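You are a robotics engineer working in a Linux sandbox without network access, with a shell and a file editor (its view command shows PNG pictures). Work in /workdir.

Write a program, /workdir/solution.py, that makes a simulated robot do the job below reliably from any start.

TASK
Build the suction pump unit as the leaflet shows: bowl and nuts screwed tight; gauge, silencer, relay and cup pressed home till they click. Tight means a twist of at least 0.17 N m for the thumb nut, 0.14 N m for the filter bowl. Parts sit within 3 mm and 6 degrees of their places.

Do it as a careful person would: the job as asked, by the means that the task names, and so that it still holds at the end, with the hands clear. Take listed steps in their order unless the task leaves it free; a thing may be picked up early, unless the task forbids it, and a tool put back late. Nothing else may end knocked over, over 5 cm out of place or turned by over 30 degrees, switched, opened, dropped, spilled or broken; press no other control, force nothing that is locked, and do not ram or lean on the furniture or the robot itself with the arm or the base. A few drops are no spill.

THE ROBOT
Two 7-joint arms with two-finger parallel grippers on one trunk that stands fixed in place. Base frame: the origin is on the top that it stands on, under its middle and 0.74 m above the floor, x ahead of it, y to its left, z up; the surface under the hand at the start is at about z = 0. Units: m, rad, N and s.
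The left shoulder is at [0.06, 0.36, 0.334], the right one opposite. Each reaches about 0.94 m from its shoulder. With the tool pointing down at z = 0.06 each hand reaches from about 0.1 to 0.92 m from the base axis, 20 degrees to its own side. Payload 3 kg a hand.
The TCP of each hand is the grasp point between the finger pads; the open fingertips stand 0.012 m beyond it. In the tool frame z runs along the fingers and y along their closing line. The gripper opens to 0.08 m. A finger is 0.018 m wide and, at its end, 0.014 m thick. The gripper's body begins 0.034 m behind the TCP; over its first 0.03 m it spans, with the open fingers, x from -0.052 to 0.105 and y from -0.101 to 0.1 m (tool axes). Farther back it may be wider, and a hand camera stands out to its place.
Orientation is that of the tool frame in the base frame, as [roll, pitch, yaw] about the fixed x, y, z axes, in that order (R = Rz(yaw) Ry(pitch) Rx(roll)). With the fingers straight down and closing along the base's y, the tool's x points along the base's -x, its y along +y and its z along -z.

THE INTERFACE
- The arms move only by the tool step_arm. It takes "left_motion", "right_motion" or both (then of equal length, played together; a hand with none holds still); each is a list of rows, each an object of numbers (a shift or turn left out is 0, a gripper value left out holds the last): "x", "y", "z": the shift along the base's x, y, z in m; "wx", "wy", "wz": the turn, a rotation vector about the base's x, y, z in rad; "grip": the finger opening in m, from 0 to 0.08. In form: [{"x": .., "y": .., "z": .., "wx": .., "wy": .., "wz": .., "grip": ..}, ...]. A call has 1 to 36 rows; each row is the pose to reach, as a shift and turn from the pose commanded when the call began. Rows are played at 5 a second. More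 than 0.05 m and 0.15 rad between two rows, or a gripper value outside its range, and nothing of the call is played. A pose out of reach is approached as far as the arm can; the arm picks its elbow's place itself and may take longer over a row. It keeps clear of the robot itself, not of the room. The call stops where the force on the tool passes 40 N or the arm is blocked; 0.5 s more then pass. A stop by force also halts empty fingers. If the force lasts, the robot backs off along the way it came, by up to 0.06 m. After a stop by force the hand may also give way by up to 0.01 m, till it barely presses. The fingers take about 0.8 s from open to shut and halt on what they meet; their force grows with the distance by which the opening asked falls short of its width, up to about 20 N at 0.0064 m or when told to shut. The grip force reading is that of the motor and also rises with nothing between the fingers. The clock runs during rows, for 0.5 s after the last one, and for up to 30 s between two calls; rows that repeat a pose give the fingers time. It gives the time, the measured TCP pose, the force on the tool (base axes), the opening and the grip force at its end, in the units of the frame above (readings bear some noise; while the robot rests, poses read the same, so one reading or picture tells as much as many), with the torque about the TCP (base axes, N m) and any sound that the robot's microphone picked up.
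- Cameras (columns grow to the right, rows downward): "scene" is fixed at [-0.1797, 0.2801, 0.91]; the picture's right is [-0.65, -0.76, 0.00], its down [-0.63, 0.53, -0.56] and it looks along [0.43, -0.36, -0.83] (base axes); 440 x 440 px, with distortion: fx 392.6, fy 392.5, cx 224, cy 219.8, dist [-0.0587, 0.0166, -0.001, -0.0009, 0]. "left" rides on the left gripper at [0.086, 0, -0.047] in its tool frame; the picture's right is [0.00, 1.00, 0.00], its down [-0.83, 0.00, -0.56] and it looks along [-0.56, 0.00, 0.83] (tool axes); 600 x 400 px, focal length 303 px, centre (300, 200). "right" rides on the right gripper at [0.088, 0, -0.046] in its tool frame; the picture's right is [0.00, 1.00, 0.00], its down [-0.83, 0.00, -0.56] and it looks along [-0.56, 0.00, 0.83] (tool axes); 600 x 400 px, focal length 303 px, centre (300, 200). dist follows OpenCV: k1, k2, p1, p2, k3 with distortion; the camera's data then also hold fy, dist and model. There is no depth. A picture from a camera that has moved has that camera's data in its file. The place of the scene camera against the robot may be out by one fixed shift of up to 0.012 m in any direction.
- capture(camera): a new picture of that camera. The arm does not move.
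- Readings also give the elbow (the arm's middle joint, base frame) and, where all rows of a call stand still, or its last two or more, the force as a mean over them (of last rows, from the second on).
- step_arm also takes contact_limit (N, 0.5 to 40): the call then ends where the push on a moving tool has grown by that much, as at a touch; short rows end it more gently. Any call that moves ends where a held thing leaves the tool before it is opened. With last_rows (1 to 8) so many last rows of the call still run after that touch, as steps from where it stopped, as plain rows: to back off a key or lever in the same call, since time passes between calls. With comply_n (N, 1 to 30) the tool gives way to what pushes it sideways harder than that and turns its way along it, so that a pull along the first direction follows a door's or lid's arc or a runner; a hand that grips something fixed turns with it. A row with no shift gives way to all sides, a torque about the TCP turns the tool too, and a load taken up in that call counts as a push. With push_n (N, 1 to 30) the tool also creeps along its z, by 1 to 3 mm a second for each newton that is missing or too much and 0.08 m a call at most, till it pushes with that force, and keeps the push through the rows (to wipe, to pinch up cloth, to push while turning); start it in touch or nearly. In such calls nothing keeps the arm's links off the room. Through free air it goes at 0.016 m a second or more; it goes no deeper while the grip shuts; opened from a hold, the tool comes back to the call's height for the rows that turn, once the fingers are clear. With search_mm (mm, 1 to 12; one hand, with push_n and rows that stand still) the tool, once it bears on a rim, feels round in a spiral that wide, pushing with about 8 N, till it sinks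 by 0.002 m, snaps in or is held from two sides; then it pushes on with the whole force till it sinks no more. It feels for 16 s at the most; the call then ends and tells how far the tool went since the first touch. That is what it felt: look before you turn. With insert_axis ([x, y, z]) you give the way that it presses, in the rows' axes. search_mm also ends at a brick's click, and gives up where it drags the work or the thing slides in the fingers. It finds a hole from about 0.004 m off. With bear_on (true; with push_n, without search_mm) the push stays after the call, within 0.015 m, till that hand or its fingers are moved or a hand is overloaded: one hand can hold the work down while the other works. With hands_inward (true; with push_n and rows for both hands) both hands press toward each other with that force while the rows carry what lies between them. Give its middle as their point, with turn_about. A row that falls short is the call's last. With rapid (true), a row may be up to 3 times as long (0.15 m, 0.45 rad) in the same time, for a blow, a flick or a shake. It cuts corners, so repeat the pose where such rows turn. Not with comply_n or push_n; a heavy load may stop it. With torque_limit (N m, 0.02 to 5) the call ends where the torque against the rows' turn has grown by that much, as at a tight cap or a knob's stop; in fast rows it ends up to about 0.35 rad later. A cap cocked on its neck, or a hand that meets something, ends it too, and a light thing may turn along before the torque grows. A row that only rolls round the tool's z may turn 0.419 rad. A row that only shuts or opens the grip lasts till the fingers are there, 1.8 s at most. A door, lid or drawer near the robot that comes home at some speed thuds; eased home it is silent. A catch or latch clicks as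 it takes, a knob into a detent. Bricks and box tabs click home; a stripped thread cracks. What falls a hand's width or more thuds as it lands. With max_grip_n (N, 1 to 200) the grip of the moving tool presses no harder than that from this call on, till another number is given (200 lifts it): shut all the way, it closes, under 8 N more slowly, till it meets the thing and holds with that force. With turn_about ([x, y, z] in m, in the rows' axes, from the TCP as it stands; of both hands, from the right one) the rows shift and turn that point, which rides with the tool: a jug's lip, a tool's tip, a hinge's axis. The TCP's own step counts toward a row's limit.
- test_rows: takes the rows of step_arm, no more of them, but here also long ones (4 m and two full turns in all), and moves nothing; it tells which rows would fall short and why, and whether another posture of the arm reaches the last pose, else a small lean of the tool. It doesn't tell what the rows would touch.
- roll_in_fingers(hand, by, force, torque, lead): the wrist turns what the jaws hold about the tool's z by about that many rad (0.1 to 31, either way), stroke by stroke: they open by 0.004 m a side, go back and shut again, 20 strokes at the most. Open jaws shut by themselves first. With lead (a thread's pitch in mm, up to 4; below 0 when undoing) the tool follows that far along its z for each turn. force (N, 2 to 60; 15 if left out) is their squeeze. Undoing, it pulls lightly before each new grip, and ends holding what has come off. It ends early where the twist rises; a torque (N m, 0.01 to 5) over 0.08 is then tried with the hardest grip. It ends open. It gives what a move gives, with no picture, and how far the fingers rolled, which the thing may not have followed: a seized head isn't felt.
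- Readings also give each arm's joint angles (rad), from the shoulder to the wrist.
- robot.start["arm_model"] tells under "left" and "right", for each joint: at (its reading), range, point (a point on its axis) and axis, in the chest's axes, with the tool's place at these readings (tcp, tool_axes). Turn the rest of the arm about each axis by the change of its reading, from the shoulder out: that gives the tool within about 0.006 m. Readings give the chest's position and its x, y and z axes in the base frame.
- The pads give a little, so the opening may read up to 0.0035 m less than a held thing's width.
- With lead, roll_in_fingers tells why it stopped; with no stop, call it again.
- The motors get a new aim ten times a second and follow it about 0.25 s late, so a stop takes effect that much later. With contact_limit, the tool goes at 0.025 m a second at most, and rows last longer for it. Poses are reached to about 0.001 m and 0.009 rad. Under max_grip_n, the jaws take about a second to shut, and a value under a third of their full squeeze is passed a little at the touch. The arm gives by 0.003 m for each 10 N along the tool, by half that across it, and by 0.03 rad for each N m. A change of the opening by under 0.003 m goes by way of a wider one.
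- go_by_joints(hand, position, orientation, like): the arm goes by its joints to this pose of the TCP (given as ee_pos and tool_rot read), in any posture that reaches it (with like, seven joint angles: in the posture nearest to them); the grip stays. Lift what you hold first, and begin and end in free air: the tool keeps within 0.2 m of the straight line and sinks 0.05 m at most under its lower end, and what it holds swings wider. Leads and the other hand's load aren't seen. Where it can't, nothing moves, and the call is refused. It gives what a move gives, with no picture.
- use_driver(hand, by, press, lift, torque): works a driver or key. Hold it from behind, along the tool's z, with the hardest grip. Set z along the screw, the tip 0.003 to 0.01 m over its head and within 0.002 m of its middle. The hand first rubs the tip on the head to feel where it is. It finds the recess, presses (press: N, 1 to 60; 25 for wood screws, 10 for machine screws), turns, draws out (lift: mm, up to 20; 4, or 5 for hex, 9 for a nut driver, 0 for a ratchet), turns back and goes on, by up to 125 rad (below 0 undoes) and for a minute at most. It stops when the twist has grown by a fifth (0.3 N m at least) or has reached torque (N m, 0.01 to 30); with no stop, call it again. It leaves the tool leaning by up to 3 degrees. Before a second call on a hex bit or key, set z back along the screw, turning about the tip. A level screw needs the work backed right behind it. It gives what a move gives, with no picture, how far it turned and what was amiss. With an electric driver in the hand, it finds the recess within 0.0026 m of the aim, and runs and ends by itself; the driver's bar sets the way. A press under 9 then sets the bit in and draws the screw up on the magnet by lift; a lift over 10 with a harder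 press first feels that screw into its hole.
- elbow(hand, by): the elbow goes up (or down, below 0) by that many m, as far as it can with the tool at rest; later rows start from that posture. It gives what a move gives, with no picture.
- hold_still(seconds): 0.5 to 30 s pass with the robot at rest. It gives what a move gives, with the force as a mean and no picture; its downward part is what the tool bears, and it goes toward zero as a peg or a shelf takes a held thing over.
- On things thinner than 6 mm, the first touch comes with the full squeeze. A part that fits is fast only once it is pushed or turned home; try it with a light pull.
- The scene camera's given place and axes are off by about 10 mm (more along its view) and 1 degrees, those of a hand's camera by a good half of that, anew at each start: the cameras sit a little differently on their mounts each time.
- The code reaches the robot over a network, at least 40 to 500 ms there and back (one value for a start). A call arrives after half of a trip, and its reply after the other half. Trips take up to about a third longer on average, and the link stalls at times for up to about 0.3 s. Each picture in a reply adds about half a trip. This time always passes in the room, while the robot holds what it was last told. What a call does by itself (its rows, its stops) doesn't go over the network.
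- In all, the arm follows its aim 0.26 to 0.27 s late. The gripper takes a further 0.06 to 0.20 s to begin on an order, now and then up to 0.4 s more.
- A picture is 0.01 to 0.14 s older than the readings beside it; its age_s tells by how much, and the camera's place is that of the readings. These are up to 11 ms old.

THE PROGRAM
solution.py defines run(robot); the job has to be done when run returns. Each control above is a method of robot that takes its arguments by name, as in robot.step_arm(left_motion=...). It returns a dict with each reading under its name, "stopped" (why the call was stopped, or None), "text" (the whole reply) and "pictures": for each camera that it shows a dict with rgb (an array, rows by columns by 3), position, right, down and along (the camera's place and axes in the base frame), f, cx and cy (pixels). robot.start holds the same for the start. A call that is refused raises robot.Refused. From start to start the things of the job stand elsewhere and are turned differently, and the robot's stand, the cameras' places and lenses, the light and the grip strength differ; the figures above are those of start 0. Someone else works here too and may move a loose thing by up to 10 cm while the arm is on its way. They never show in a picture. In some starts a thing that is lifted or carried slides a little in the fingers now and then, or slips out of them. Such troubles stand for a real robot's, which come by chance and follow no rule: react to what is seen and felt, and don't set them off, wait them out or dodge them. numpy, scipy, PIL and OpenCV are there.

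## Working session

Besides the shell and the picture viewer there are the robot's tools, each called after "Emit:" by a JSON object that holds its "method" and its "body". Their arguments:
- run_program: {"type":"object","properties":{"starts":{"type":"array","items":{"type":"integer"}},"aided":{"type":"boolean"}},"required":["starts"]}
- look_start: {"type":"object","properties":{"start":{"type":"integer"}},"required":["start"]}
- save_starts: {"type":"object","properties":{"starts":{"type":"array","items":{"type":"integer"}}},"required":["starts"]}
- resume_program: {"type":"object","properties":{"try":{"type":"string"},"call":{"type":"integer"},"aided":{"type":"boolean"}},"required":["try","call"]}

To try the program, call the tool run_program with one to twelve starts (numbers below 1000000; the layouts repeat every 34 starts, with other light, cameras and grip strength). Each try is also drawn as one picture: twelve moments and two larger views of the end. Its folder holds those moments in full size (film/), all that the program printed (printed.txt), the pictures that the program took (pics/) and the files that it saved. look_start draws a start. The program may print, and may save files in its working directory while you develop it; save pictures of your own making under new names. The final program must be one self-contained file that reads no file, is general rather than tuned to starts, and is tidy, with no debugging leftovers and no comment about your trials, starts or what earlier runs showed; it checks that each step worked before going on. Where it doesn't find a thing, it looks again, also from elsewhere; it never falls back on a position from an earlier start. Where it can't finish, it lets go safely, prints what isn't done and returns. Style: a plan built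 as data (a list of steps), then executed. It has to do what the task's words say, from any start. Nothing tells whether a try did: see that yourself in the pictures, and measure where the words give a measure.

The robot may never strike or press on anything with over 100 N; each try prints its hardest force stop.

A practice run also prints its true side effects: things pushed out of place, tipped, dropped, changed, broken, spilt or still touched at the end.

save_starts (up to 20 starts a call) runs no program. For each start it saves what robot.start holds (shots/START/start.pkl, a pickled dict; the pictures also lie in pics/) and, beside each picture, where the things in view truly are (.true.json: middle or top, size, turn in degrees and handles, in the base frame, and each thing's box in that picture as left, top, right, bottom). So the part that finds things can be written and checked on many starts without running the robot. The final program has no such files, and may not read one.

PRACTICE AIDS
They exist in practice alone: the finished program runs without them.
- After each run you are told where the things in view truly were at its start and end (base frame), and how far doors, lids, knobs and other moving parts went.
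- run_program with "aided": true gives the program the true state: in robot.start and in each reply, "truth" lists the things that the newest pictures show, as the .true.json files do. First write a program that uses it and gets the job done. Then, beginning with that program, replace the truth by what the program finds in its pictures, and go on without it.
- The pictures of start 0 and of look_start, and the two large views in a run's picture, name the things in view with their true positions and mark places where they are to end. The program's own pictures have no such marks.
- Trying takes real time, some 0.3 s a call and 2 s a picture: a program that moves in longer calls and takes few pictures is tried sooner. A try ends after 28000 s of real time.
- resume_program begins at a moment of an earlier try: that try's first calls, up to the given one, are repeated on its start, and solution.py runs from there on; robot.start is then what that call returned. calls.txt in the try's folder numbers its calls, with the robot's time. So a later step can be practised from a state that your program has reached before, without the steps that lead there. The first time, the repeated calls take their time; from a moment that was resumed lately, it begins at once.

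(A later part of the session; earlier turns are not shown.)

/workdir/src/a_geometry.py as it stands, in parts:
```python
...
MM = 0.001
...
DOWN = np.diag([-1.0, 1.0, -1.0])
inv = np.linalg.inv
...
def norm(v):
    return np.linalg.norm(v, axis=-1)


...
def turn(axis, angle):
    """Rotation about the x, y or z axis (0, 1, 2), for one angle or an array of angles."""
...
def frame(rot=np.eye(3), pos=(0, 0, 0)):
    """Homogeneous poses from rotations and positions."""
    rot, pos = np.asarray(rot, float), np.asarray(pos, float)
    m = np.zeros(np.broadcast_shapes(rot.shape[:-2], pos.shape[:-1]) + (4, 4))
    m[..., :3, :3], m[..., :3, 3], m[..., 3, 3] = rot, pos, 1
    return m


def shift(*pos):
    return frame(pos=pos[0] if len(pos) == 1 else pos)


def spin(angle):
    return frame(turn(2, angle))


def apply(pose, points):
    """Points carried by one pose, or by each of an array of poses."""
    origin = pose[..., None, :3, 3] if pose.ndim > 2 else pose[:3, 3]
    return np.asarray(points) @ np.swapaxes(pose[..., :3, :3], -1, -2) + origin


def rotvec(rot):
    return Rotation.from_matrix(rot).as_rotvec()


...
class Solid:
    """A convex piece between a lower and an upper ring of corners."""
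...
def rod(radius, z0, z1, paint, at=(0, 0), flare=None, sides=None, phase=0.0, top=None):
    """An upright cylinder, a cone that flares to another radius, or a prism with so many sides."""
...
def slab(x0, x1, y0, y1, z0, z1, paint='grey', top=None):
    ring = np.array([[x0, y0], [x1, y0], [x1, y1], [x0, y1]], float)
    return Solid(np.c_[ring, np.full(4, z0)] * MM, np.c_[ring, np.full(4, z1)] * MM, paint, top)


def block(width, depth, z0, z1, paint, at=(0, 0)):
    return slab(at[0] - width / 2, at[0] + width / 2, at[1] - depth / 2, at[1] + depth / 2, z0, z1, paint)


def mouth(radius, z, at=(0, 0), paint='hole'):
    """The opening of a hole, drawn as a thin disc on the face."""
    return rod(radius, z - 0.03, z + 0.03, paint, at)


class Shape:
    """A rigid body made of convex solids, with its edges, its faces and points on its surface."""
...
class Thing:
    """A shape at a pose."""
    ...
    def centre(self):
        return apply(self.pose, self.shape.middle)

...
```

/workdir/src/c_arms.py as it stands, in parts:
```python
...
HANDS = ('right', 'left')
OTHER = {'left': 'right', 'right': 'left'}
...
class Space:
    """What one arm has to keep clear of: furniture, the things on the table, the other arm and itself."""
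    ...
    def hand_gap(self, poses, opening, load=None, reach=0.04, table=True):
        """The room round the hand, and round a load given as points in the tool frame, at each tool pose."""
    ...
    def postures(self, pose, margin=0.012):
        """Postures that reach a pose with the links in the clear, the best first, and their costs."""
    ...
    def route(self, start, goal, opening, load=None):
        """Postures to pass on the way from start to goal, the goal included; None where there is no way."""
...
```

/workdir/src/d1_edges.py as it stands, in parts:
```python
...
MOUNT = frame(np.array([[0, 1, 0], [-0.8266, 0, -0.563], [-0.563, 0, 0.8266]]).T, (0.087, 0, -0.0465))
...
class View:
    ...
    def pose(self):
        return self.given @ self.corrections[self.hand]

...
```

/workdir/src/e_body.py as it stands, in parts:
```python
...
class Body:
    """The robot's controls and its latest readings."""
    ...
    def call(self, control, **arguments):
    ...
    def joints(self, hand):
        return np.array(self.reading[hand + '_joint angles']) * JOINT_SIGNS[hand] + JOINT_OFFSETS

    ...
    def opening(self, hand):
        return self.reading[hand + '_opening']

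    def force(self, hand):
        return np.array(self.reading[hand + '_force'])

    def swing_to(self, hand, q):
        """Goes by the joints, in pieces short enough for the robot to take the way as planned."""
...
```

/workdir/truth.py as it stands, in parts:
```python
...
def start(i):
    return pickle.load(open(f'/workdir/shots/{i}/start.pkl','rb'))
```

```bash
cd /workdir && cat > src/b_shapes.py <<'E'
# ---------------------------------------------------------------- the kit

def corner_guides(at, inner, thick, length, z0, z1):
    a, b, c = inner, inner + thick, inner + thick - length
    return [slab(*sorted((at[0] + sx * x0, at[0] + sx * b)), *sorted((at[1] + sy * y0, at[1] + sy * b)), z0, z1, 'dark')
            for sx, sy in product((-1, 1), (-1, 1)) for x0, y0 in ((a, c), (c, a))]


NEST, STUD_A, STUD_B, VENT, SOCKET = (-50, 42), (-100, 42), (0, 42), (52, 42), (97.4, 42)
BARB, PORT, FILTER, VALVE = (-98, -42), (-45, -42), (24, -42), (92, -42)
HEX = np.pi / 6
CHASSIS = Shape(
    block(240, 150, 0, 8, 'slate'), slab(-115.7, 115.7, -64, -20, 8, 25.5, 'steel'),
    rod(8.9, 25.5, 33.3, 'blue', PORT), mouth(4.5, 33.3, PORT),
    rod(12.8, 25.5, 32.5, 'steel', FILTER), rod(3.4, 32.5, 48, 'brass', FILTER),
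    block(29.6, 29.6, 25.5, 36.6, 'brass', VALVE), rod(4.4, 36.6, 65.7, 'steel', VALVE),
    rod(2.9, 65.7, 81.5, 'steel', VALVE),
    rod(8, 25.5, 33.2, 'brass', BARB, sides=6, phase=HEX), rod(2.9, 33.2, 42, 'brass', BARB),
    rod(9, 8, 27.3, 'brass', VENT, sides=6, phase=HEX), rod(7, 27.3, 31.6, 'blue', VENT), mouth(3.3, 31.6, VENT),
    *[s for at in (STUD_A, STUD_B) for s in (rod(5.8, 8, 45.9, 'brass', at, sides=6, phase=HEX),
                                             rod(2.9, 45.9, 63.3, 'steel', at))],
    *corner_guides(NEST, 21.3, 3.6, 12.7, 8, 27),
    block(35.3, 35.3, 8, 14, 'dark', SOCKET), *corner_guides(SOCKET, 14.7, 2.95, 13.3, 14, 24.2))
SHAPES = {
    'rubber pad': Shape(block(40, 40, 0, 12, 'red')),
    'vacuum pump': Shape(block(40, 40, 0, 26, 'grey'), rod(14, 26, 54, 'steel'), rod(12, 54, 57, 'dark'), rod(4, 57, 60, 'dark')),
    'clamp plate': Shape(block(124, 46, 0, 5, 'blue')),
    'thumb nut': Shape(rod(12, 0, 13, 'brass')),
    'valve coil': Shape(rod(14, 0, 30, 'dark')),
    'filter element': Shape(rod(9.5, 0, 30, 'white')),
    'filter bowl': Shape(rod(18, 0, 8, 'dark'), rod(17, 8, 48, 'glass')),
    'vacuum gauge': Shape(rod(4, 0, 18, 'brass'), rod(7.5, 18, 24, 'brass'), rod(21, 24, 41, 'dark')),
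    'bronze silencer': Shape(rod(3, 0, 14, 'brass'), rod(8, 14, 44, 'bronze')),
    'relay': Shape(block(26, 26, 0, 32, 'orange')),
    'suction cup': Shape(rod(6, 0, 10, 'sky'), rod(10, 10, 20, 'sky'), rod(10, 20, 28, 'sky', flare=13))}


E
cat > src/x_exp1.py <<'E'
import pickle,time
def aim(target,dist,heading,tilt):
    R=turn(2,heading)@turn(1,0.598-tilt)@DOWN
    c=np.array(target)-R@MOUNT[:3,2]*dist
    return frame(R,c-R@MOUNT[:3,3])
def run(robot):
    b=Body(robot);LOG=open('log.txt','w')
    def log(*a): print(*a,file=LOG,flush=True)
    def tpose(t): return frame(turn(2,np.radians(t['yaw'])),np.array(t['centre'])-[0,0,t['size'][2]/2])
    tr=[t for t in robot.start['truth'] if 'size' in t]
    ch=Thing('c',CHASSIS,tpose([t for t in tr if t['name']=='pump chassis'][0]))
    parts=[Thing(t['name'],SHAPES[t['name']],tpose(t)) for t in tr if t['name'] in SHAPES]
    wy=[t for t in parts if t.name=='clamp plate'][0].centre[1]-0.67
    L=[t for t in tr if t['name']=='leaflet'][0]
    wedge=Solid(np.array([[-.25,-.109,0],[.25,-.109,0],[.25,.109,0],[-.25,.109,0]]),np.array([[-.25,.09,.32],[.25,.09,.32],[.25,.109,.32],[-.25,.109,.32]]),'white')
    furn=[Thing('wall',Shape(slab(-1000,1000,-2000,wy*1000,0,1500),slab(740,1000,-2000,2000,0,1500),spacing=1)),Thing('l',Shape(wedge,spacing=1),tpose(L))]
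    shots=[]
    def space(h,skip=None): return Space(h,b.limits[h],furn,[ch]+[p for p in parts if p is not skip],b.joints(OTHER[h]))
    def goto(h,poses,skip=None,load=None):
        s=space(h,skip);best=[];poses=np.array(poses)
        for k,(P,g) in enumerate(zip(poses,s.hand_gap(poses,b.opening(h)))):
            if g<0.01: continue
            q,c=s.postures(P,0.015)
            if len(q):
                c=c+0.3*np.abs(q-b.joints(h)).max(1)+0.05*k
                best.append((c.min(),q[c.argmin()]))
        for c,q in sorted(best,key=lambda e:e[0])[:3]:
            way=s.route(b.joints(h),q,b.opening(h),load)
            if way is None: log('no route');continue
            try:
                for v in way: b.swing_to(h,v)
            except Trouble as e: log(e);continue
            return True
        log('cannot',h,poses[0][:3,3].round(2));return False
    def st(h,r,tag):
        P=apply(inv(ch.pose),b.pose(h)[:3,3])*1e3
        extra=[l for l in r['text'].split('\n') if not l.startswith(('left_','right_','clock','chest','truth','{','[',' '))]
        log(' ',tag,'t%.0f'%b.reading['clock'],P.round(1),'F',b.force(h),'T',b.reading[h+'_wrist_torque'],'op',b.opening(h),b.reading[h+'_grasp_force'],'|',r['stopped'],'|',' '.join(extra)[:420],{k:v for k,v in r.items() if not k.startswith(('left','right','chest')) and k not in('text','pictures','truth','clock','stopped')})
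    def move(h,T,grip=None,step=0.03,extra=0,tag=None,**k):
        T0=b.pose(h);d=T[:3,3]-T0[:3,3];w=rotvec(T[:3,:3]@T0[:3,:3].T)
        n=max(1,int(np.ceil(max(norm(d)/step,norm(w)/0.12))));rows=[]
        for i in list(range(1,n+1))+[n]*extra:
            row=dict(zip(['x','y','z','wx','wy','wz'],map(float,np.r_[d,w]*i/n)))
            if grip is not None: row['grip']=grip
            rows.append(row)
        r=b.call('step_arm',**{h+'_motion':rows},**k)
        if tag or r['stopped']: st(h,r,tag)
        return r
    def still(h,tag,n=1,grip=None,**k):
        r=b.call('step_arm',**{h+'_motion':[{'x':0.} if grip is None else {'grip':grip}]*n},**k)
        if tag: st(h,r,tag)
    def snap(h,tag,name=None,near=None):
        r=robot.capture(camera=h)
        shots.append(dict(tag=tag,cam=h,pic=r['pictures'][h],truth=r.get('truth'),state={k:v for k,v in b.reading.items() if k not in('pictures','truth')}))
        c=[t for t in r.get('truth') or [] if t['name']==name]
        if c:
            t=min(c,key=lambda t:norm(t['centre']-near))
            log('    truth',tag,(apply(inv(ch.pose),tpose(t)[:3,3])*1e3).round(1),'yaw',t['yaw'],'tilt',t['tilt'],[(u['centre'],u['yaw']) for u in r['truth'] if u['name']=='pump chassis'])
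            return t
    PLAN=[('rubber pad',NEST,8,13,40,4),('vacuum pump',NEST,20,46,28,4),('clamp plate',NEST,46,3,46,2),('thumb nut',STUD_A,51,13.5,24,0),('thumb nut',STUD_B,51,13.5,24,0),
      ('valve coil',VALVE,37,22,28,0),('filter element',FILTER,33,22,19,0),('thumb nut',VALVE,67,13.5,24,0),('filter bowl',FILTER,26,38,34,0),
      ('bronze silencer',VENT,18,34,16,0),('vacuum gauge',PORT,16,34,42,0),('suction cup',BARB,33,24,26,0),('relay',SOCKET,14,26,26,4)]
    PARK={'left':frame(DOWN,(.3,.42,.32)),'right':frame(DOWN,(.3,max(-.45,wy+.14),.32))}
    done=[]
    try:
      for name,at,z,gz,w,sym in PLAN:
        log('==',name)
        opts=[];op=min(.08,w*MM+.02)
        for p in parts:
            if p.name!=name or p in done: continue
            for h in HANDS:
                s=Space(h,b.limits[h],furn,[ch]+[o for o in parts if o is not p],None)
                ys=np.arange(0,360,{0:30,4:90,2:180}[sym]);G=spin(np.radians(ys))@frame(DOWN,(.0,0,gz*MM))
                if sym==2: G=shift(.036,0,0)@G
                site=ch.pose@shift(at[0]*MM,at[1]*MM,z*MM)
                def best(Ps,o):
                    out=[]
                    for k,(P,g) in enumerate(zip(Ps,s.hand_gap(Ps,o,table=False))):
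                        if g<(0.001 if name!='rubber pad' or o==op else -1): continue
                        q,c=s.postures(P)
                        if len(q): out.append((c[0]+max(0,1-g/.01),k))
                    return min(out) if out else None
                a=best(p.pose@G,op)
                if a is None: continue
                S=site@spin(np.radians(ys))
                c=best(S@G[a[1]],w*MM+.006)
                if c: opts.append((a[0]+c[0],h,p,G[a[1]],S[c[1]]))
        if not opts: log('no option');continue
        _,h,p,G,S=min(opts,key=lambda e:e[0]);done.append(p);log(h)
        if norm(b.pose(OTHER[h])[:3,3]-PARK[OTHER[h]][:3,3])>.02: goto(OTHER[h],[PARK[OTHER[h]]])
        if not goto(h,[shift(0,0,d)@p.pose@G for d in(.06,.08,.1)]): continue
        still(h,None,grip=op)
        t=snap(h,'hover '+name,name,p.centre)
        if t and norm(t['centre']-p.centre)>.002:
            log('MOVED');p.pose=tpose(t);move(h,shift(0,0,.1)@b.pose(h));goto(h,[shift(0,0,.08)@p.pose@G])
        move(h,shift(0,0,.02)@p.pose@G)
        move(h,p.pose@G,tag='down',contact_limit=5)
        snap(h,'around '+name)
        still(h,'close',grip=0.0)
        move(h,shift(0,0,.1)@b.pose(h),tag='lift')
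        snap(h,'held '+name,name,b.pose(h)[:3,3])
        load=apply(inv(G),p.shape.corners)
        top={'rubber pad':27,'vacuum pump':27,'clamp plate':80,'valve coil':82,'filter bowl':63}.get(name,z+20)
        H=shift(0,0,(top-z+8)*MM)
        if not goto(h,[shift(0,0,d)@H@S@G for d in (.04,.07)],p,load): break
        t=snap(h,'over '+name,name,b.pose(h)[:3,3])
        if t: G=inv(frame((b.pose(h)@inv(G))[:3,:3],tpose(t)[:3,3]))@b.pose(h);log('  G',G[:3,3]*1e3)
        move(h,H@S@G);move(h,H@S@G,tag='above')
        snap(h,'above '+name,name,b.pose(h)[:3,3])
        move(h,shift(0,0,-.004)@S@G,tag='insert',contact_limit=4,step=.004)
        snap(h,'touch '+name,name,b.pose(h)[:3,3])
        click=name in('relay','suction cup','vacuum gauge','bronze silencer')
        still(h,'search',n=5,push_n=20 if click else 8,search_mm=4)
        snap(h,'pushed '+name,name,b.pose(h)[:3,3])
        if click:
            still(h,'push',n=10,push_n=28)
            snap(h,'pushed2 '+name,name,b.pose(h)[:3,3])
        if name in('thumb nut','filter bowl'):
            for k in range(3):
                r=b.call('roll_in_fingers',hand=h,by=25,torque=0.25,lead=1.0 if name=='thumb nut' else 2.,force=15);st(h,r,'roll')
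                snap(h,'rolled '+name,name,b.pose(h)[:3,3])
        still(h,'open',grip=w*MM+.008)
        move(h,shift(0,0,.07)@b.pose(h),tag='up')
        p.pose=S
        snap(h,'after '+name,name,p.centre)
    finally:
        pickle.dump(dict(shots=shots,start=robot.start),open('data.pkl','wb'))
E
cat src/a_geometry.py src/b_shapes.py src/c_arms.py src/d1_edges.py src/e_body.py src/x_exp1.py > solution.py && python3 -c "import solution"
```

```text
(no output)
```

Emit:
{"method": "run_program", "body": {"starts": [2,17,27], "aided": true}}

```text
start 2: the program ran to its end; ended at 689 s after 221 calls; force stops 3, the hardest at 49 N; side effects: none; picture: runs/009_start2/film.png
truly, at the start (base frame, m): pump chassis middle [0.318, -0.122, 0.041], turned -89.0 degrees; rubber pad middle [0.32, 0.285, 0.006], turned -149.0 degrees; vacuum pump middle [0.281, 0.049, 0.038], turned -70.0 degrees; clamp plate middle [0.43, 0.13, 0.023], turned -90.0 degrees; filter element middle [0.459, -0.197, 0.015], turned -169.0 degrees; valve coil middle [0.124, -0.251, 0.015], turned 65.0 degrees; thumb nut middle [0.209, -0.004, 0.007], turned -108.0 degrees; thumb nut middle [0.133, 0.113, 0.007], turned -100.0 degrees; thumb nut middle [0.269, 0.125, 0.015], turned 113.0 degrees; filter bowl middle [0.443, -0.06, 0.024], turned -93.0 degrees; vacuum gauge middle [0.22, -0.395, 0.021], turned -13.0 degrees; bronze silencer middle [0.212, -0.135, 0.022], turned -76.0 degrees; relay middle [0.169, -0.163, 0.016], turned 165.0 degrees; suction cup middle [0.426, -0.494, 0.014], turned 52.0 degrees; leaflet middle [0.631, -0.097, 0.154], turned -97.0 degrees; small parts board middle [0.351, -0.349, 0.014], turned -95.0 degrees
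truly, at the end (base frame, m): pump chassis middle [0.318, -0.121, 0.041], turned -90.0 degrees; vacuum pump middle [0.36, -0.072, 0.039], turned -90.0 degrees; clamp plate middle [0.022, 0.023, 0.003], turned 177.0 degrees; filter element middle [0.459, -0.196, 0.015], turned -180.0 degrees; valve coil middle [0.124, -0.251, 0.015], turned 65.0 degrees; thumb nut middle [0.36, -0.121, 0.054], turned 9.0 degrees; thumb nut middle [0.073, -0.229, 0.007], turned -137.0 degrees; filter bowl middle [0.276, -0.146, 0.049], turned 1.0 degrees; vacuum gauge middle [0.22, -0.395, 0.021], turned -13.0 degrees; bronze silencer middle [0.217, -0.144, 0.008], turned -157.0 degrees; relay middle [0.169, -0.163, 0.016], turned 165.0 degrees; suction cup middle [0.426, -0.494, 0.014], turned 52.0 degrees; leaflet middle [0.677, -0.102, 0.154], turned -90.0 degrees; small parts board middle [0.351, -0.349, 0.014], turned -95.0 degrees; large parts board middle [0.231, 0.034, 0.042], turned -142.0 degrees

start 17: the program crashed; ended at 75 s after 60 calls; force stops 0; side effects: pump board a is still touched; picture: runs/009_start17/film.png
truly, at the start (base frame, m): pump chassis middle [0.31, -0.17, 0.041], turned -90.0 degrees; rubber pad middle [0.253, 0.02, 0.014], turned 123.0 degrees; vacuum pump middle [0.366, 0.037, 0.038], turned 25.0 degrees; clamp plate middle [0.43, 0.08, 0.023], turned -90.0 degrees; filter element middle [0.462, -0.276, 0.015], turned -12.0 degrees; valve coil middle [0.457, -0.171, 0.015], turned -22.0 degrees; thumb nut middle [0.456, 0.169, 0.015], turned -94.0 degrees; thumb nut middle [0.163, -0.169, 0.007], turned 173.0 degrees; thumb nut middle [0.349, 0.241, 0.007], turned -2.0 degrees; filter bowl middle [0.11, -0.214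, 0.024], turned -137.0 degrees; vacuum gauge middle [0.192, -0.258, 0.021], turned -134.0 degrees; bronze silencer middle [0.465, -0.405, 0.022], turned -133.0 degrees; relay middle [0.095, -0.146, 0.016], turned 94.0 degrees; suction cup middle [0.175, -0.524, 0.014], turned 75.0 degrees; leaflet middle [0.618, -0.206, 0.154], turned -92.0 degrees; small parts board middle [0.335, -0.395, 0.014], turned -90.0 degrees
truly, at the end (base frame, m): pump chassis middle [0.31, -0.17, 0.041], turned -90.0 degrees; rubber pad middle [0.353, -0.121, 0.015], turned 180.0 degrees; vacuum pump middle [0.353, -0.121, 0.051], turned 0.0 degrees; clamp plate middle [0.426, 0.205, 0.003], turned -89.0 degrees; filter element middle [0.462, -0.276, 0.015], turned -12.0 degrees; valve coil middle [0.457, -0.171, 0.015], turned -22.0 degrees; thumb nut middle [0.443, 0.284, 0.011], turned 90.0 degrees; thumb nut middle [0.163, -0.169, 0.007], turned 173.0 degrees; thumb nut middle [0.349, 0.241, 0.007], turned -2.0 degrees; filter bowl middle [0.11, -0.214, 0.024], turned -137.0 degrees; vacuum gauge middle [0.192, -0.258, 0.021], turned -134.0 degrees; relay middle [0.095, -0.146, 0.016], turned 94.0 degrees; large parts board middle [0.256, -0.259, 0.139], turned -105.0 degrees; small parts board middle [0.335, -0.395, 0.014], turned -90.0 degrees; leaflet middle [0.618, -0.206, 0.154], turned -92.0 degrees; yellow lead middle [0.293, 0.45, 0.003]
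Traceback (most recent call last):
  File "solution.py", line 789, in run
    move(h,shift(0,0,-.004)@S@G,tag='insert',contact_limit=4,step=.004)
    ~~~~^^^^^^^^^^^^^^^^^^^^^^^^^^^^^^^^^^^^^^^^^^^^^^^^^^^^^^^^^^^^^^^
  File "solution.py", line 725, in move
    r=b.call('step_arm',**{h+'_motion':rows},**k)
  File "solution.py", line 643, in call
    raise Trouble(f'{control} was refused: {refusal}') from None
<run_path>.Trouble: step_arm was refused: the rows must be a list of 1 to 36 entries

start 27: the program ran to its end; ended at 310 s after 166 calls; force stops 2, the hardest at 40 N; side effects: pump filter is still touched; picture: runs/009_start27/film.png
truly, at the start (base frame, m): pump chassis middle [0.303, -0.167, 0.041], turned -95.0 degrees; rubber pad middle [0.211, 0.232, 0.006], turned -94.0 degrees; vacuum pump middle [0.349, 0.13, 0.038], turned -67.0 degrees; clamp plate middle [0.43, 0.08, 0.023], turned -90.0 degrees; filter element middle [0.448, -0.411, 0.023], turned 173.0 degrees; valve coil middle [0.448, -0.335, 0.023], turned 79.0 degrees; thumb nut middle [0.417, 0.217, 0.007], turned 58.0 degrees; thumb nut middle [0.1, -0.197, 0.007], turned -130.0 degrees; thumb nut middle [0.402, 0.17, 0.015], turned -98.0 degrees; filter bowl middle [0.11, -0.13, 0.024], turned 174.0 degrees; vacuum gauge middle [0.316, -0.34, 0.029], turned 47.0 degrees; bronze silencer middle [0.214, -0.347, 0.022], turned -28.0 degrees; relay middle [0.129, -0.017, 0.016], turned -84.0 degrees; suction cup middle [0.324, -0.52, 0.014], turned -68.0 degrees; leaflet middle [0.635, -0.173, 0.154], turned -87.0 degrees; red plug middle [0.41, 0.274, 0.008], turned -90.0 degrees
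truly, at the end (base frame, m): pump chassis middle [0.303, -0.167, 0.041], turned -95.0 degrees; vacuum pump middle [0.35, -0.12, 0.051], turned -95.0 degrees; clamp plate middle [0.122, -0.168, 0.018], turned -78.0 degrees; filter element middle [0.451, -0.409, 0.12], turned 173.0 degrees; valve coil middle [0.254, -0.256, 0.052], turned 47.0 degrees; thumb nut middle [0.417, 0.217, 0.007], turned 58.0 degrees; thumb nut middle [0.094, -0.199, 0.007], turned -137.0 degrees; thumb nut middle [0.301, -0.375, 0.015], turned 166.0 degrees; filter bowl middle [0.074, -0.134, 0.024], turned 174.0 degrees; vacuum gauge middle [0.317, -0.341, 0.029], turned 47.0 degrees; bronze silencer middle [0.214, -0.347, 0.022], turned -28.0 degrees; relay middle [0.129, -0.017, 0.016], turned -84.0 degrees; suction cup middle [0.324, -0.52, 0.014], turned -68.0 degrees; small parts board middle [0.335, -0.396, 0.014], turned -90.0 degrees; yellow lead middle [0.293, 0.45, 0.003]; leaflet middle [0.669, -0.16, 0.154], turned -95.0 degrees
```

```bash
cd /workdir && cut -c1-420 runs/009_start17/log.txt
```

```text
== rubber pad
right
    truth hover rubber pad [-190.  -57.    8.] yaw 123.0 tilt 0 [([0.31, -0.17, 0.041], -90.0)]
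  down t10 [-189.3  -57.1   20.5] F [ 0.6 -0.3  0.6] T [-0.01, 0.0, -0.02] op 0.0599 0.1 | None | right joints allow a turn about the tool's z of: [2.443, -5.061] {}
  close t11 [-189.2  -57.    20.6] F [ 0.9 -1.   2.2] T [-0.09, -0.04, -0.02] op 0.0395 20.8 | None | right joints allow a turn about the tool's z of: [2.443, -5.061] {}
  lift t13 [-190.3  -57.5  120.9] F [ 0.8  0.2 -0.3] T [-0.01, 0.0, -0.04] op 0.0395 20.9 | None | right joints allow a turn about the tool's z of: [1.396, -4.887] {}
    truth held rubber pad [-191.  -57.  108.] yaw 123.0 tilt 0 [([0.31, -0.17, 0.041], -90.0)]
    truth over rubber pad [-50.  42.  76.] yaw 180.0 tilt 0 [([0.31, -0.17, 0.041], -90.0)]
  G [ 0.05620981 -0.19997963 12.20028068]
  above t20 [-50.9  41.3  48.5] F [0.  0.5 0.7] T [0.01, 0.0, 0.03] op 0.0395 20.9 | None | right joints allow a turn about the tool's z of: [3.84, -3.665] {}
    truth above rubber pad [-51.  41.  36.] yaw 180.0 tilt 0 [([0.31, -0.17, 0.041], -90.0)]
  insert t21 [-50.9  41.1  38.5] F [ 0.5 -1.5 -0.8] T [0.0, -0.03, 0.03] op 0.0395 21.0 | stopped in row 4 (right hand): the force on the tool changed by as much as was asked; the commanded pose now lies on the row's line, as far along as the tool got | right joints allow a turn about the tool's z of: [3.84, -3.665] stopped in row 4 (right hand): the force on the tool changed by as much as was asked; the commanded po
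    truth touch rubber pad [-51.  41.  26.] yaw 180.0 tilt 0 [([0.31, -0.17, 0.041], -90.0)]
  search t28 [-49.1  42.8  21.6] F [-0.5  0.9  1. ] T [-0.03, -0.04, 0.0] op 0.0395 20.9 | stopped in row 5 (right hand): it sank and bears again, or is held from two sides; the commanded pose is now the measured one | right joints allow a turn about the tool's z of: [3.84, -3.665] the right tool went since the first touch: [0.0015, -0.0015, 0.0002] stopped in row 5 (right hand): it sank and bears again, or is held f
    truth pushed rubber pad [-49.  43.   9.] yaw -180.0 tilt 0 [([0.31, -0.17, 0.041], -90.0)]
  open t29 [-49.   42.9  21.5] F [ 0.2  0.3 -0.1] T [-0.02, -0.01, -0.02] op 0.0482 0.1 | None | right joints allow a turn about the tool's z of: [3.84, -3.665] {}
  up t30 [-48.8  41.2  92. ] F [-1.4 -0.5  0.3] T [-0.01, 0.02, 0.01] op 0.0482 0.0 | None | right joints allow a turn about the tool's z of: [2.967, -2.793] {}
    truth after rubber pad [-49.  43.   9.] yaw -180.0 tilt 0 [([0.31, -0.17, 0.041], -90.0)]
== vacuum pump
right
    truth hover vacuum pump [-207.   56.    8.] yaw 25.0 tilt 0 [([0.31, -0.17, 0.041], -90.0)]
  down t39 [-208.    56.6   54.1] F [-0.7  0.5  0.2] T [-0.03, 0.03, 0.0] op 0.0482 0.1 | None | right joints allow a turn about the tool's z of: [2.269, -4.887] {}
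  close t41 [-207.7   56.6   53.8] F [ 0.7  0.  -0.3] T [0.04, 0.01, 0.02] op 0.0279 21.2 | None | right joints allow a turn about the tool's z of: [2.269, -4.887] {}
  lift t42 [-208.9   56.8  154.2] F [-0.5  0.6 -0.7] T [0.02, 0.03, 0.0] op 0.0279 21.2 | None | right joints allow a turn about the tool's z of: [1.745, -4.189] {}
    truth held vacuum pump [-209.   56.  108.] yaw 25.0 tilt 0 [([0.31, -0.17, 0.041], -90.0)]
    truth over vacuum pump [-50.  41. 105.] yaw 1.0 tilt 0 [([0.31, -0.17, 0.041], -90.0)]
  G [ 0.89963493 -0.13085037 46.59993063]
  above t46 [-50.   43.   81.5] F [-0.5 -0.8 -1.1] T [-0.01, 0.02, 0.01] op 0.0279 21.0 | None | right joints allow a turn about the tool's z of: [1.396, -5.061] {}
    truth above vacuum pump [-50.  42.  35.] yaw 0.0 tilt 0 [([0.31, -0.17, 0.041], -90.0)]
  insert t48 [-50.3  43.5  66.9] F [ 0.1 -0.1  0.6] T [0.04, -0.02, -0.02] op 0.0279 21.2 | stopped in row 5 (right hand): the force on the tool changed by as much as was asked; the commanded pose now lies on the row's line, as far along as the tool got | right joints allow a turn about the tool's z of: [2.269, -5.236] stopped in row 5 (right hand): the force on the tool changed by as much as was asked; the commanded
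    truth touch vacuum pump [-50.  43.  21.] yaw 1.0 tilt 0 [([0.31, -0.17, 0.041], -90.0)]
  search t55 [-48.5  44.1  67.2] F [-0.1  1.2  1.4] T [-0.02, -0.04, -0.05] op 0.0279 20.7 | stopped in row 5 (right hand): it sank and bears again, or is held from two sides; the commanded pose is now the measured one | right joints allow a turn about the tool's z of: [2.269, -5.236] the right tool went since the first touch: [0.0005, -0.0017, 0.0003] stopped in row 5 (right hand): it sank and bears again, or is hel
    truth pushed vacuum pump [-49.  43.  21.] yaw 0.0 tilt 1 [([0.31, -0.17, 0.041], -90.0)]
  open t56 [-48.5  44.2  67.1] F [-0.3 -0.3  0.5] T [0.01, 0.02, 0.02] op 0.0358 0.0 | None | right joints allow a turn about the tool's z of: [2.269, -5.236] {}
  up t57 [-47.9  43.3 138.1] F [ 0.2 -0.5  0.2] T [-0.02, 0.03, 0.01] op 0.0358 0.0 | None | right joints allow a turn about the tool's z of: [1.396, -4.363] {}
    truth after vacuum pump [-49.  43.  21.] yaw 0.0 tilt 0 [([0.31, -0.17, 0.041], -90.0)]
== clamp plate
right
    truth hover clamp plate [-250.   120.    20.5] yaw -90.0 tilt 0 [([0.31, -0.17, 0.041], -90.0)]
  down t64 [-214.3  119.    24.4] F [0.7 0.7 0.1] T [-0.02, -0.03, 0.0] op 0.0658 0.0 | None | right joints allow a turn about the tool's z of: [3.491, -3.665] {}
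  close t66 [-214.2  118.9   24.3] F [ 0.1  0.2 -0.5] T [-0.02, -0.3, -0.03] op 0.0499 21.6 | None | right joints allow a turn about the tool's z of: [3.491, -3.665] {}
  lift t68 [-212.   119.6  123.8] F [ 0.5  0.1 -2.8] T [-0.14, -0.24, 0.0] op 0.0499 21.0 | None | right joints allow a turn about the tool's z of: [3.491, -3.491] {}
    truth held clamp plate [-296.   119.    86.5] yaw -89.0 tilt 32 [([0.31, -0.17, 0.041], -90.0)]
    truth over clamp plate [-375.   116.     0.5] yaw -89.0 tilt 0 [([0.31, -0.17, 0.041], -90.0)]
  G [361.1672075  -74.71941048 130.83240396]
  None t73 [119.6  20.9 174.5] F [ 6.2 -1.  -1.1] T [-0.07, -0.02, -0.04] op 0.0501 21.2 | stopped in row 7 (right hand): the arm was blocked; the commanded pose is now the measured one | right hand out of reach, approached as far as the arm can: row 7 (row 7: the arm would meet the robot's body; short by 0.029 m and 0.0 rad) right joints allow a turn about the tool's z of: [4.014, -1.745] the right upper arm leant o
  above t74 [133.   22.5 181.8] F [3.5 0.5 0.1] T [-0.05, 0.23, -0.17] op 0.0501 20.8 | stopped in row 2 (right hand): the arm was blocked; the commanded pose is now the measured one | right hand out of reach, approached as far as the arm can: row 2 (row 2: the arm would meet the robot's body; short by 0.02 m and 0.0 rad) right joints allow a turn about the tool's z of: [2.094, -1.571] the right upper arm leant on so
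    truth above clamp plate [-375.   116.     0.5] yaw -89.0 tilt 0 [([0.31, -0.17, 0.041], -90.0)]
```

View /workdir/runs/009_start17/film.png

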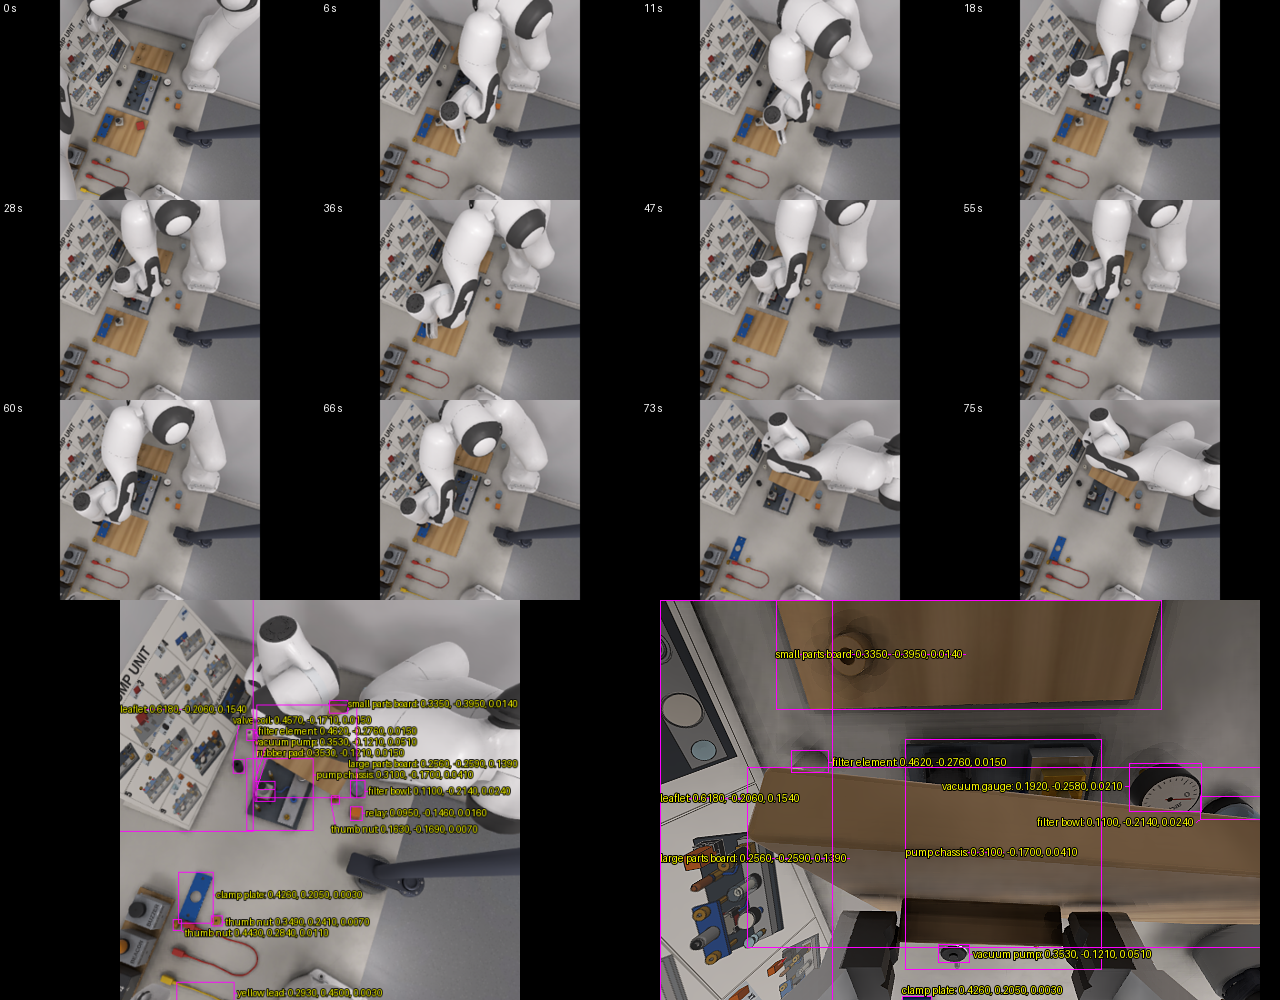

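```bash
cd /workdir && python3 - <<'E'
s=open('src/x_exp1.py').read()
s=s.replace("                if sym==2: G=shift(.036,0,0)@G\n","")
s=s.replace("('clamp plate',NEST,46,3,46,2)","('clamp plate',NEST,47,7,46,2)")
s=s.replace("""extra=[l for l in r['text'].split('\\n') if not l.startswith(('left_','right_','clock','chest','truth','{','[',' '))]""","""extra=[l for l in r['text'].split('\\n') if not l.startswith(('left_','right_','clock','chest','truth','{','[',' ','stopped in')) and 'joints allow' not in l]""")
s=s.replace("'|',r['stopped'],'|'","'|',(r['stopped'] or '').split('; the comm')[0].replace('stopped in','').replace('the force on the tool changed by as much as was asked','TOUCH'),'|'")
s=s.replace("move(h,H@S@G);move(h,H@S@G,tag='above')","""E=[]
        for k in range(4):
            move(h,H@S@G);D=inv(H@S@G)@b.pose(h);E.append(np.r_[D[:3,3]*1e3,rotvec(D[:3,:3])*1e3].round(1).tolist())
        log('  settle',E)""")
s=s.replace("if t: G=inv","if t and norm(t['centre']-b.pose(h)[:3,3])>.04: log('LOST');still(h,None,grip=.08);continue\n        if t: G=inv")
s=s.replace("[(u['centre'],u['yaw']) for u in r['truth'] if u['name']=='pump chassis']","")
open('src/x_exp1.py','w').write(s)
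E
cat src/a_geometry.py src/b_shapes.py src/c_arms.py src/d1_edges.py src/e_body.py src/x_exp1.py > solution.py && python3 -c "import solution"
```

```text
(no output)
```

Emit:
{"method": "run_program", "body": {"starts": [2,17,27], "aided": true}}

```text
start 2: the program ran to its end; ended at 522 s after 160 calls; force stops 0; side effects: none; picture: runs/010_start2/film.png
truly, at the start (base frame, m): pump chassis middle [0.318, -0.122, 0.041], turned -89.0 degrees; rubber pad middle [0.32, 0.285, 0.006], turned -149.0 degrees; vacuum pump middle [0.281, 0.049, 0.038], turned -70.0 degrees; clamp plate middle [0.43, 0.13, 0.023], turned -90.0 degrees; filter element middle [0.459, -0.197, 0.015], turned -169.0 degrees; valve coil middle [0.124, -0.251, 0.015], turned 65.0 degrees; thumb nut middle [0.209, -0.004, 0.007], turned -108.0 degrees; thumb nut middle [0.133, 0.113, 0.007], turned -100.0 degrees; thumb nut middle [0.269, 0.125, 0.015], turned 113.0 degrees; filter bowl middle [0.443, -0.06, 0.024], turned -93.0 degrees; vacuum gauge middle [0.22, -0.395, 0.021], turned -13.0 degrees; bronze silencer middle [0.212, -0.135, 0.022], turned -76.0 degrees; relay middle [0.169, -0.163, 0.016], turned 165.0 degrees; suction cup middle [0.426, -0.494, 0.014], turned 52.0 degrees; leaflet middle [0.631, -0.097, 0.154], turned -97.0 degrees; small parts board middle [0.351, -0.349, 0.014], turned -95.0 degrees
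truly, at the end (base frame, m): pump chassis middle [0.314, -0.121, 0.041], turned -91.0 degrees; vacuum pump middle [0.356, -0.071, 0.039], turned -91.0 degrees; clamp plate middle [0.356, -0.071, 0.045], turned -91.0 degrees; filter element middle [0.272, -0.145, 0.048], turned 143.0 degrees; valve coil middle [0.124, -0.251, 0.015], turned 65.0 degrees; thumb nut middle [0.271, -0.212, 0.073], turned -129.0 degrees; thumb nut middle [0.133, 0.113, 0.007], turned -100.0 degrees; filter bowl middle [0.272, -0.145, 0.049], turned -121.0 degrees; vacuum gauge middle [0.22, -0.395, 0.021], turned -13.0 degrees; bronze silencer middle [0.392, -0.179, 0.016], turned -109.0 degrees; relay middle [0.169, -0.163, 0.016], turned 165.0 degrees; suction cup middle [0.426, -0.494, 0.014], turned 52.0 degrees; small parts board middle [0.351, -0.349, 0.014], turned -95.0 degrees; leaflet middle [0.631, -0.097, 0.154], turned -97.0 degrees; large parts board middle [0.345, 0.13, 0.01], turned -90.0 degrees

start 17: the program ran to its end; ended at 224 s after 168 calls; force stops 2, the hardest at 40 N; side effects: none; picture: runs/010_start17/film.png
truly, at the start (base frame, m): pump chassis middle [0.31, -0.17, 0.041], turned -90.0 degrees; rubber pad middle [0.253, 0.02, 0.014], turned 123.0 degrees; vacuum pump middle [0.366, 0.037, 0.038], turned 25.0 degrees; clamp plate middle [0.43, 0.08, 0.023], turned -90.0 degrees; filter element middle [0.462, -0.276, 0.015], turned -12.0 degrees; valve coil middle [0.457, -0.171, 0.015], turned -22.0 degrees; thumb nut middle [0.456, 0.169, 0.015], turned -94.0 degrees; thumb nut middle [0.163, -0.169, 0.007], turned 173.0 degrees; thumb nut middle [0.349, 0.241, 0.007], turned -2.0 degrees; filter bowl middle [0.11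, -0.214, 0.024], turned -137.0 degrees; vacuum gauge middle [0.192, -0.258, 0.021], turned -134.0 degrees; bronze silencer middle [0.465, -0.405, 0.022], turned -133.0 degrees; relay middle [0.095, -0.146, 0.016], turned 94.0 degrees; suction cup middle [0.175, -0.524, 0.014], turned 75.0 degrees; leaflet middle [0.618, -0.206, 0.154], turned -92.0 degrees; small parts board middle [0.335, -0.395, 0.014], turned -90.0 degrees
truly, at the end (base frame, m): pump chassis middle [0.31, -0.171, 0.041], turned -90.0 degrees; vacuum pump middle [0.352, -0.121, 0.051], turned 0.0 degrees; clamp plate middle [0.351, -0.122, 0.045], turned -90.0 degrees; filter element middle [0.268, -0.196, 0.048], turned -61.0 degrees; valve coil middle [0.268, -0.262, 0.052], turned -128.0 degrees; thumb nut middle [0.46, 0.174, 0.015], turned -95.0 degrees; thumb nut middle [0.163, -0.169, 0.007], turned 173.0 degrees; thumb nut middle [0.349, 0.241, 0.007], turned -2.0 degrees; filter bowl middle [0.11, -0.214, 0.024], turned -137.0 degrees; vacuum gauge middle [0.192, -0.258, 0.021], turned -134.0 degrees; bronze silencer middle [0.352, -0.223, 0.037], turned -57.0 degrees; relay middle [0.095, -0.146, 0.016], turned 94.0 degrees; suction cup middle [0.175, -0.524, 0.014], turned 75.0 degrees; yellow lead middle [0.293, 0.45, 0.003]; small parts board middle [0.335, -0.395, 0.014], turned -90.0 degrees; yellow plug middle [0.41, 0.414, 0.008], turned -90.0 degrees

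start 27: the program ran to its end; ended at 207 s after 117 calls; force stops 0; side effects: pump filter is still touched; picture: runs/010_start27/film.png
truly, at the start (base frame, m): pump chassis middle [0.303, -0.167, 0.041], turned -95.0 degrees; rubber pad middle [0.211, 0.232, 0.006], turned -94.0 degrees; vacuum pump middle [0.349, 0.13, 0.038], turned -67.0 degrees; clamp plate middle [0.43, 0.08, 0.023], turned -90.0 degrees; filter element middle [0.448, -0.411, 0.023], turned 173.0 degrees; valve coil middle [0.448, -0.335, 0.023], turned 79.0 degrees; thumb nut middle [0.417, 0.217, 0.007], turned 58.0 degrees; thumb nut middle [0.1, -0.197, 0.007], turned -130.0 degrees; thumb nut middle [0.402, 0.17, 0.015], turned -98.0 degrees; filter bowl middle [0.11, -0.13, 0.024], turned 174.0 degrees; vacuum gauge middle [0.316, -0.34, 0.029], turned 47.0 degrees; bronze silencer middle [0.214, -0.347, 0.022], turned -28.0 degrees; relay middle [0.129, -0.017, 0.016], turned -84.0 degrees; suction cup middle [0.324, -0.52, 0.014], turned -68.0 degrees; leaflet middle [0.635, -0.173, 0.154], turned -87.0 degrees; red plug middle [0.41, 0.274, 0.008], turned -90.0 degrees
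truly, at the end (base frame, m): pump chassis middle [0.303, -0.167, 0.041], turned -95.0 degrees; rubber pad middle [0.35, -0.122, 0.015], turned -95.0 degrees; vacuum pump middle [0.349, -0.121, 0.051], turned -94.0 degrees; clamp plate middle [0.349, -0.121, 0.045], turned -96.0 degrees; filter element middle [0.476, -0.275, 0.111], turned 129.0 degrees; valve coil middle [0.252, -0.254, 0.052], turned 46.0 degrees; thumb nut middle [0.417, 0.217, 0.007], turned 58.0 degrees; thumb nut middle [0.1, -0.197, 0.007], turned -130.0 degrees; thumb nut middle [0.402, 0.17, 0.015], turned -98.0 degrees; filter bowl middle [0.11, -0.13, 0.024], turned 174.0 degrees; vacuum gauge middle [0.317, -0.34, 0.029], turned 47.0 degrees; bronze silencer middle [0.214, -0.347, 0.022], turned -28.0 degrees; relay middle [0.129, -0.017, 0.016], turned -84.0 degrees; suction cup middle [0.324, -0.52, 0.014], turned -68.0 degrees; leaflet middle [0.635, -0.173, 0.154], turned -87.0 degrees; small parts board middle [0.336, -0.395, 0.014], turned -90.0 degrees
```

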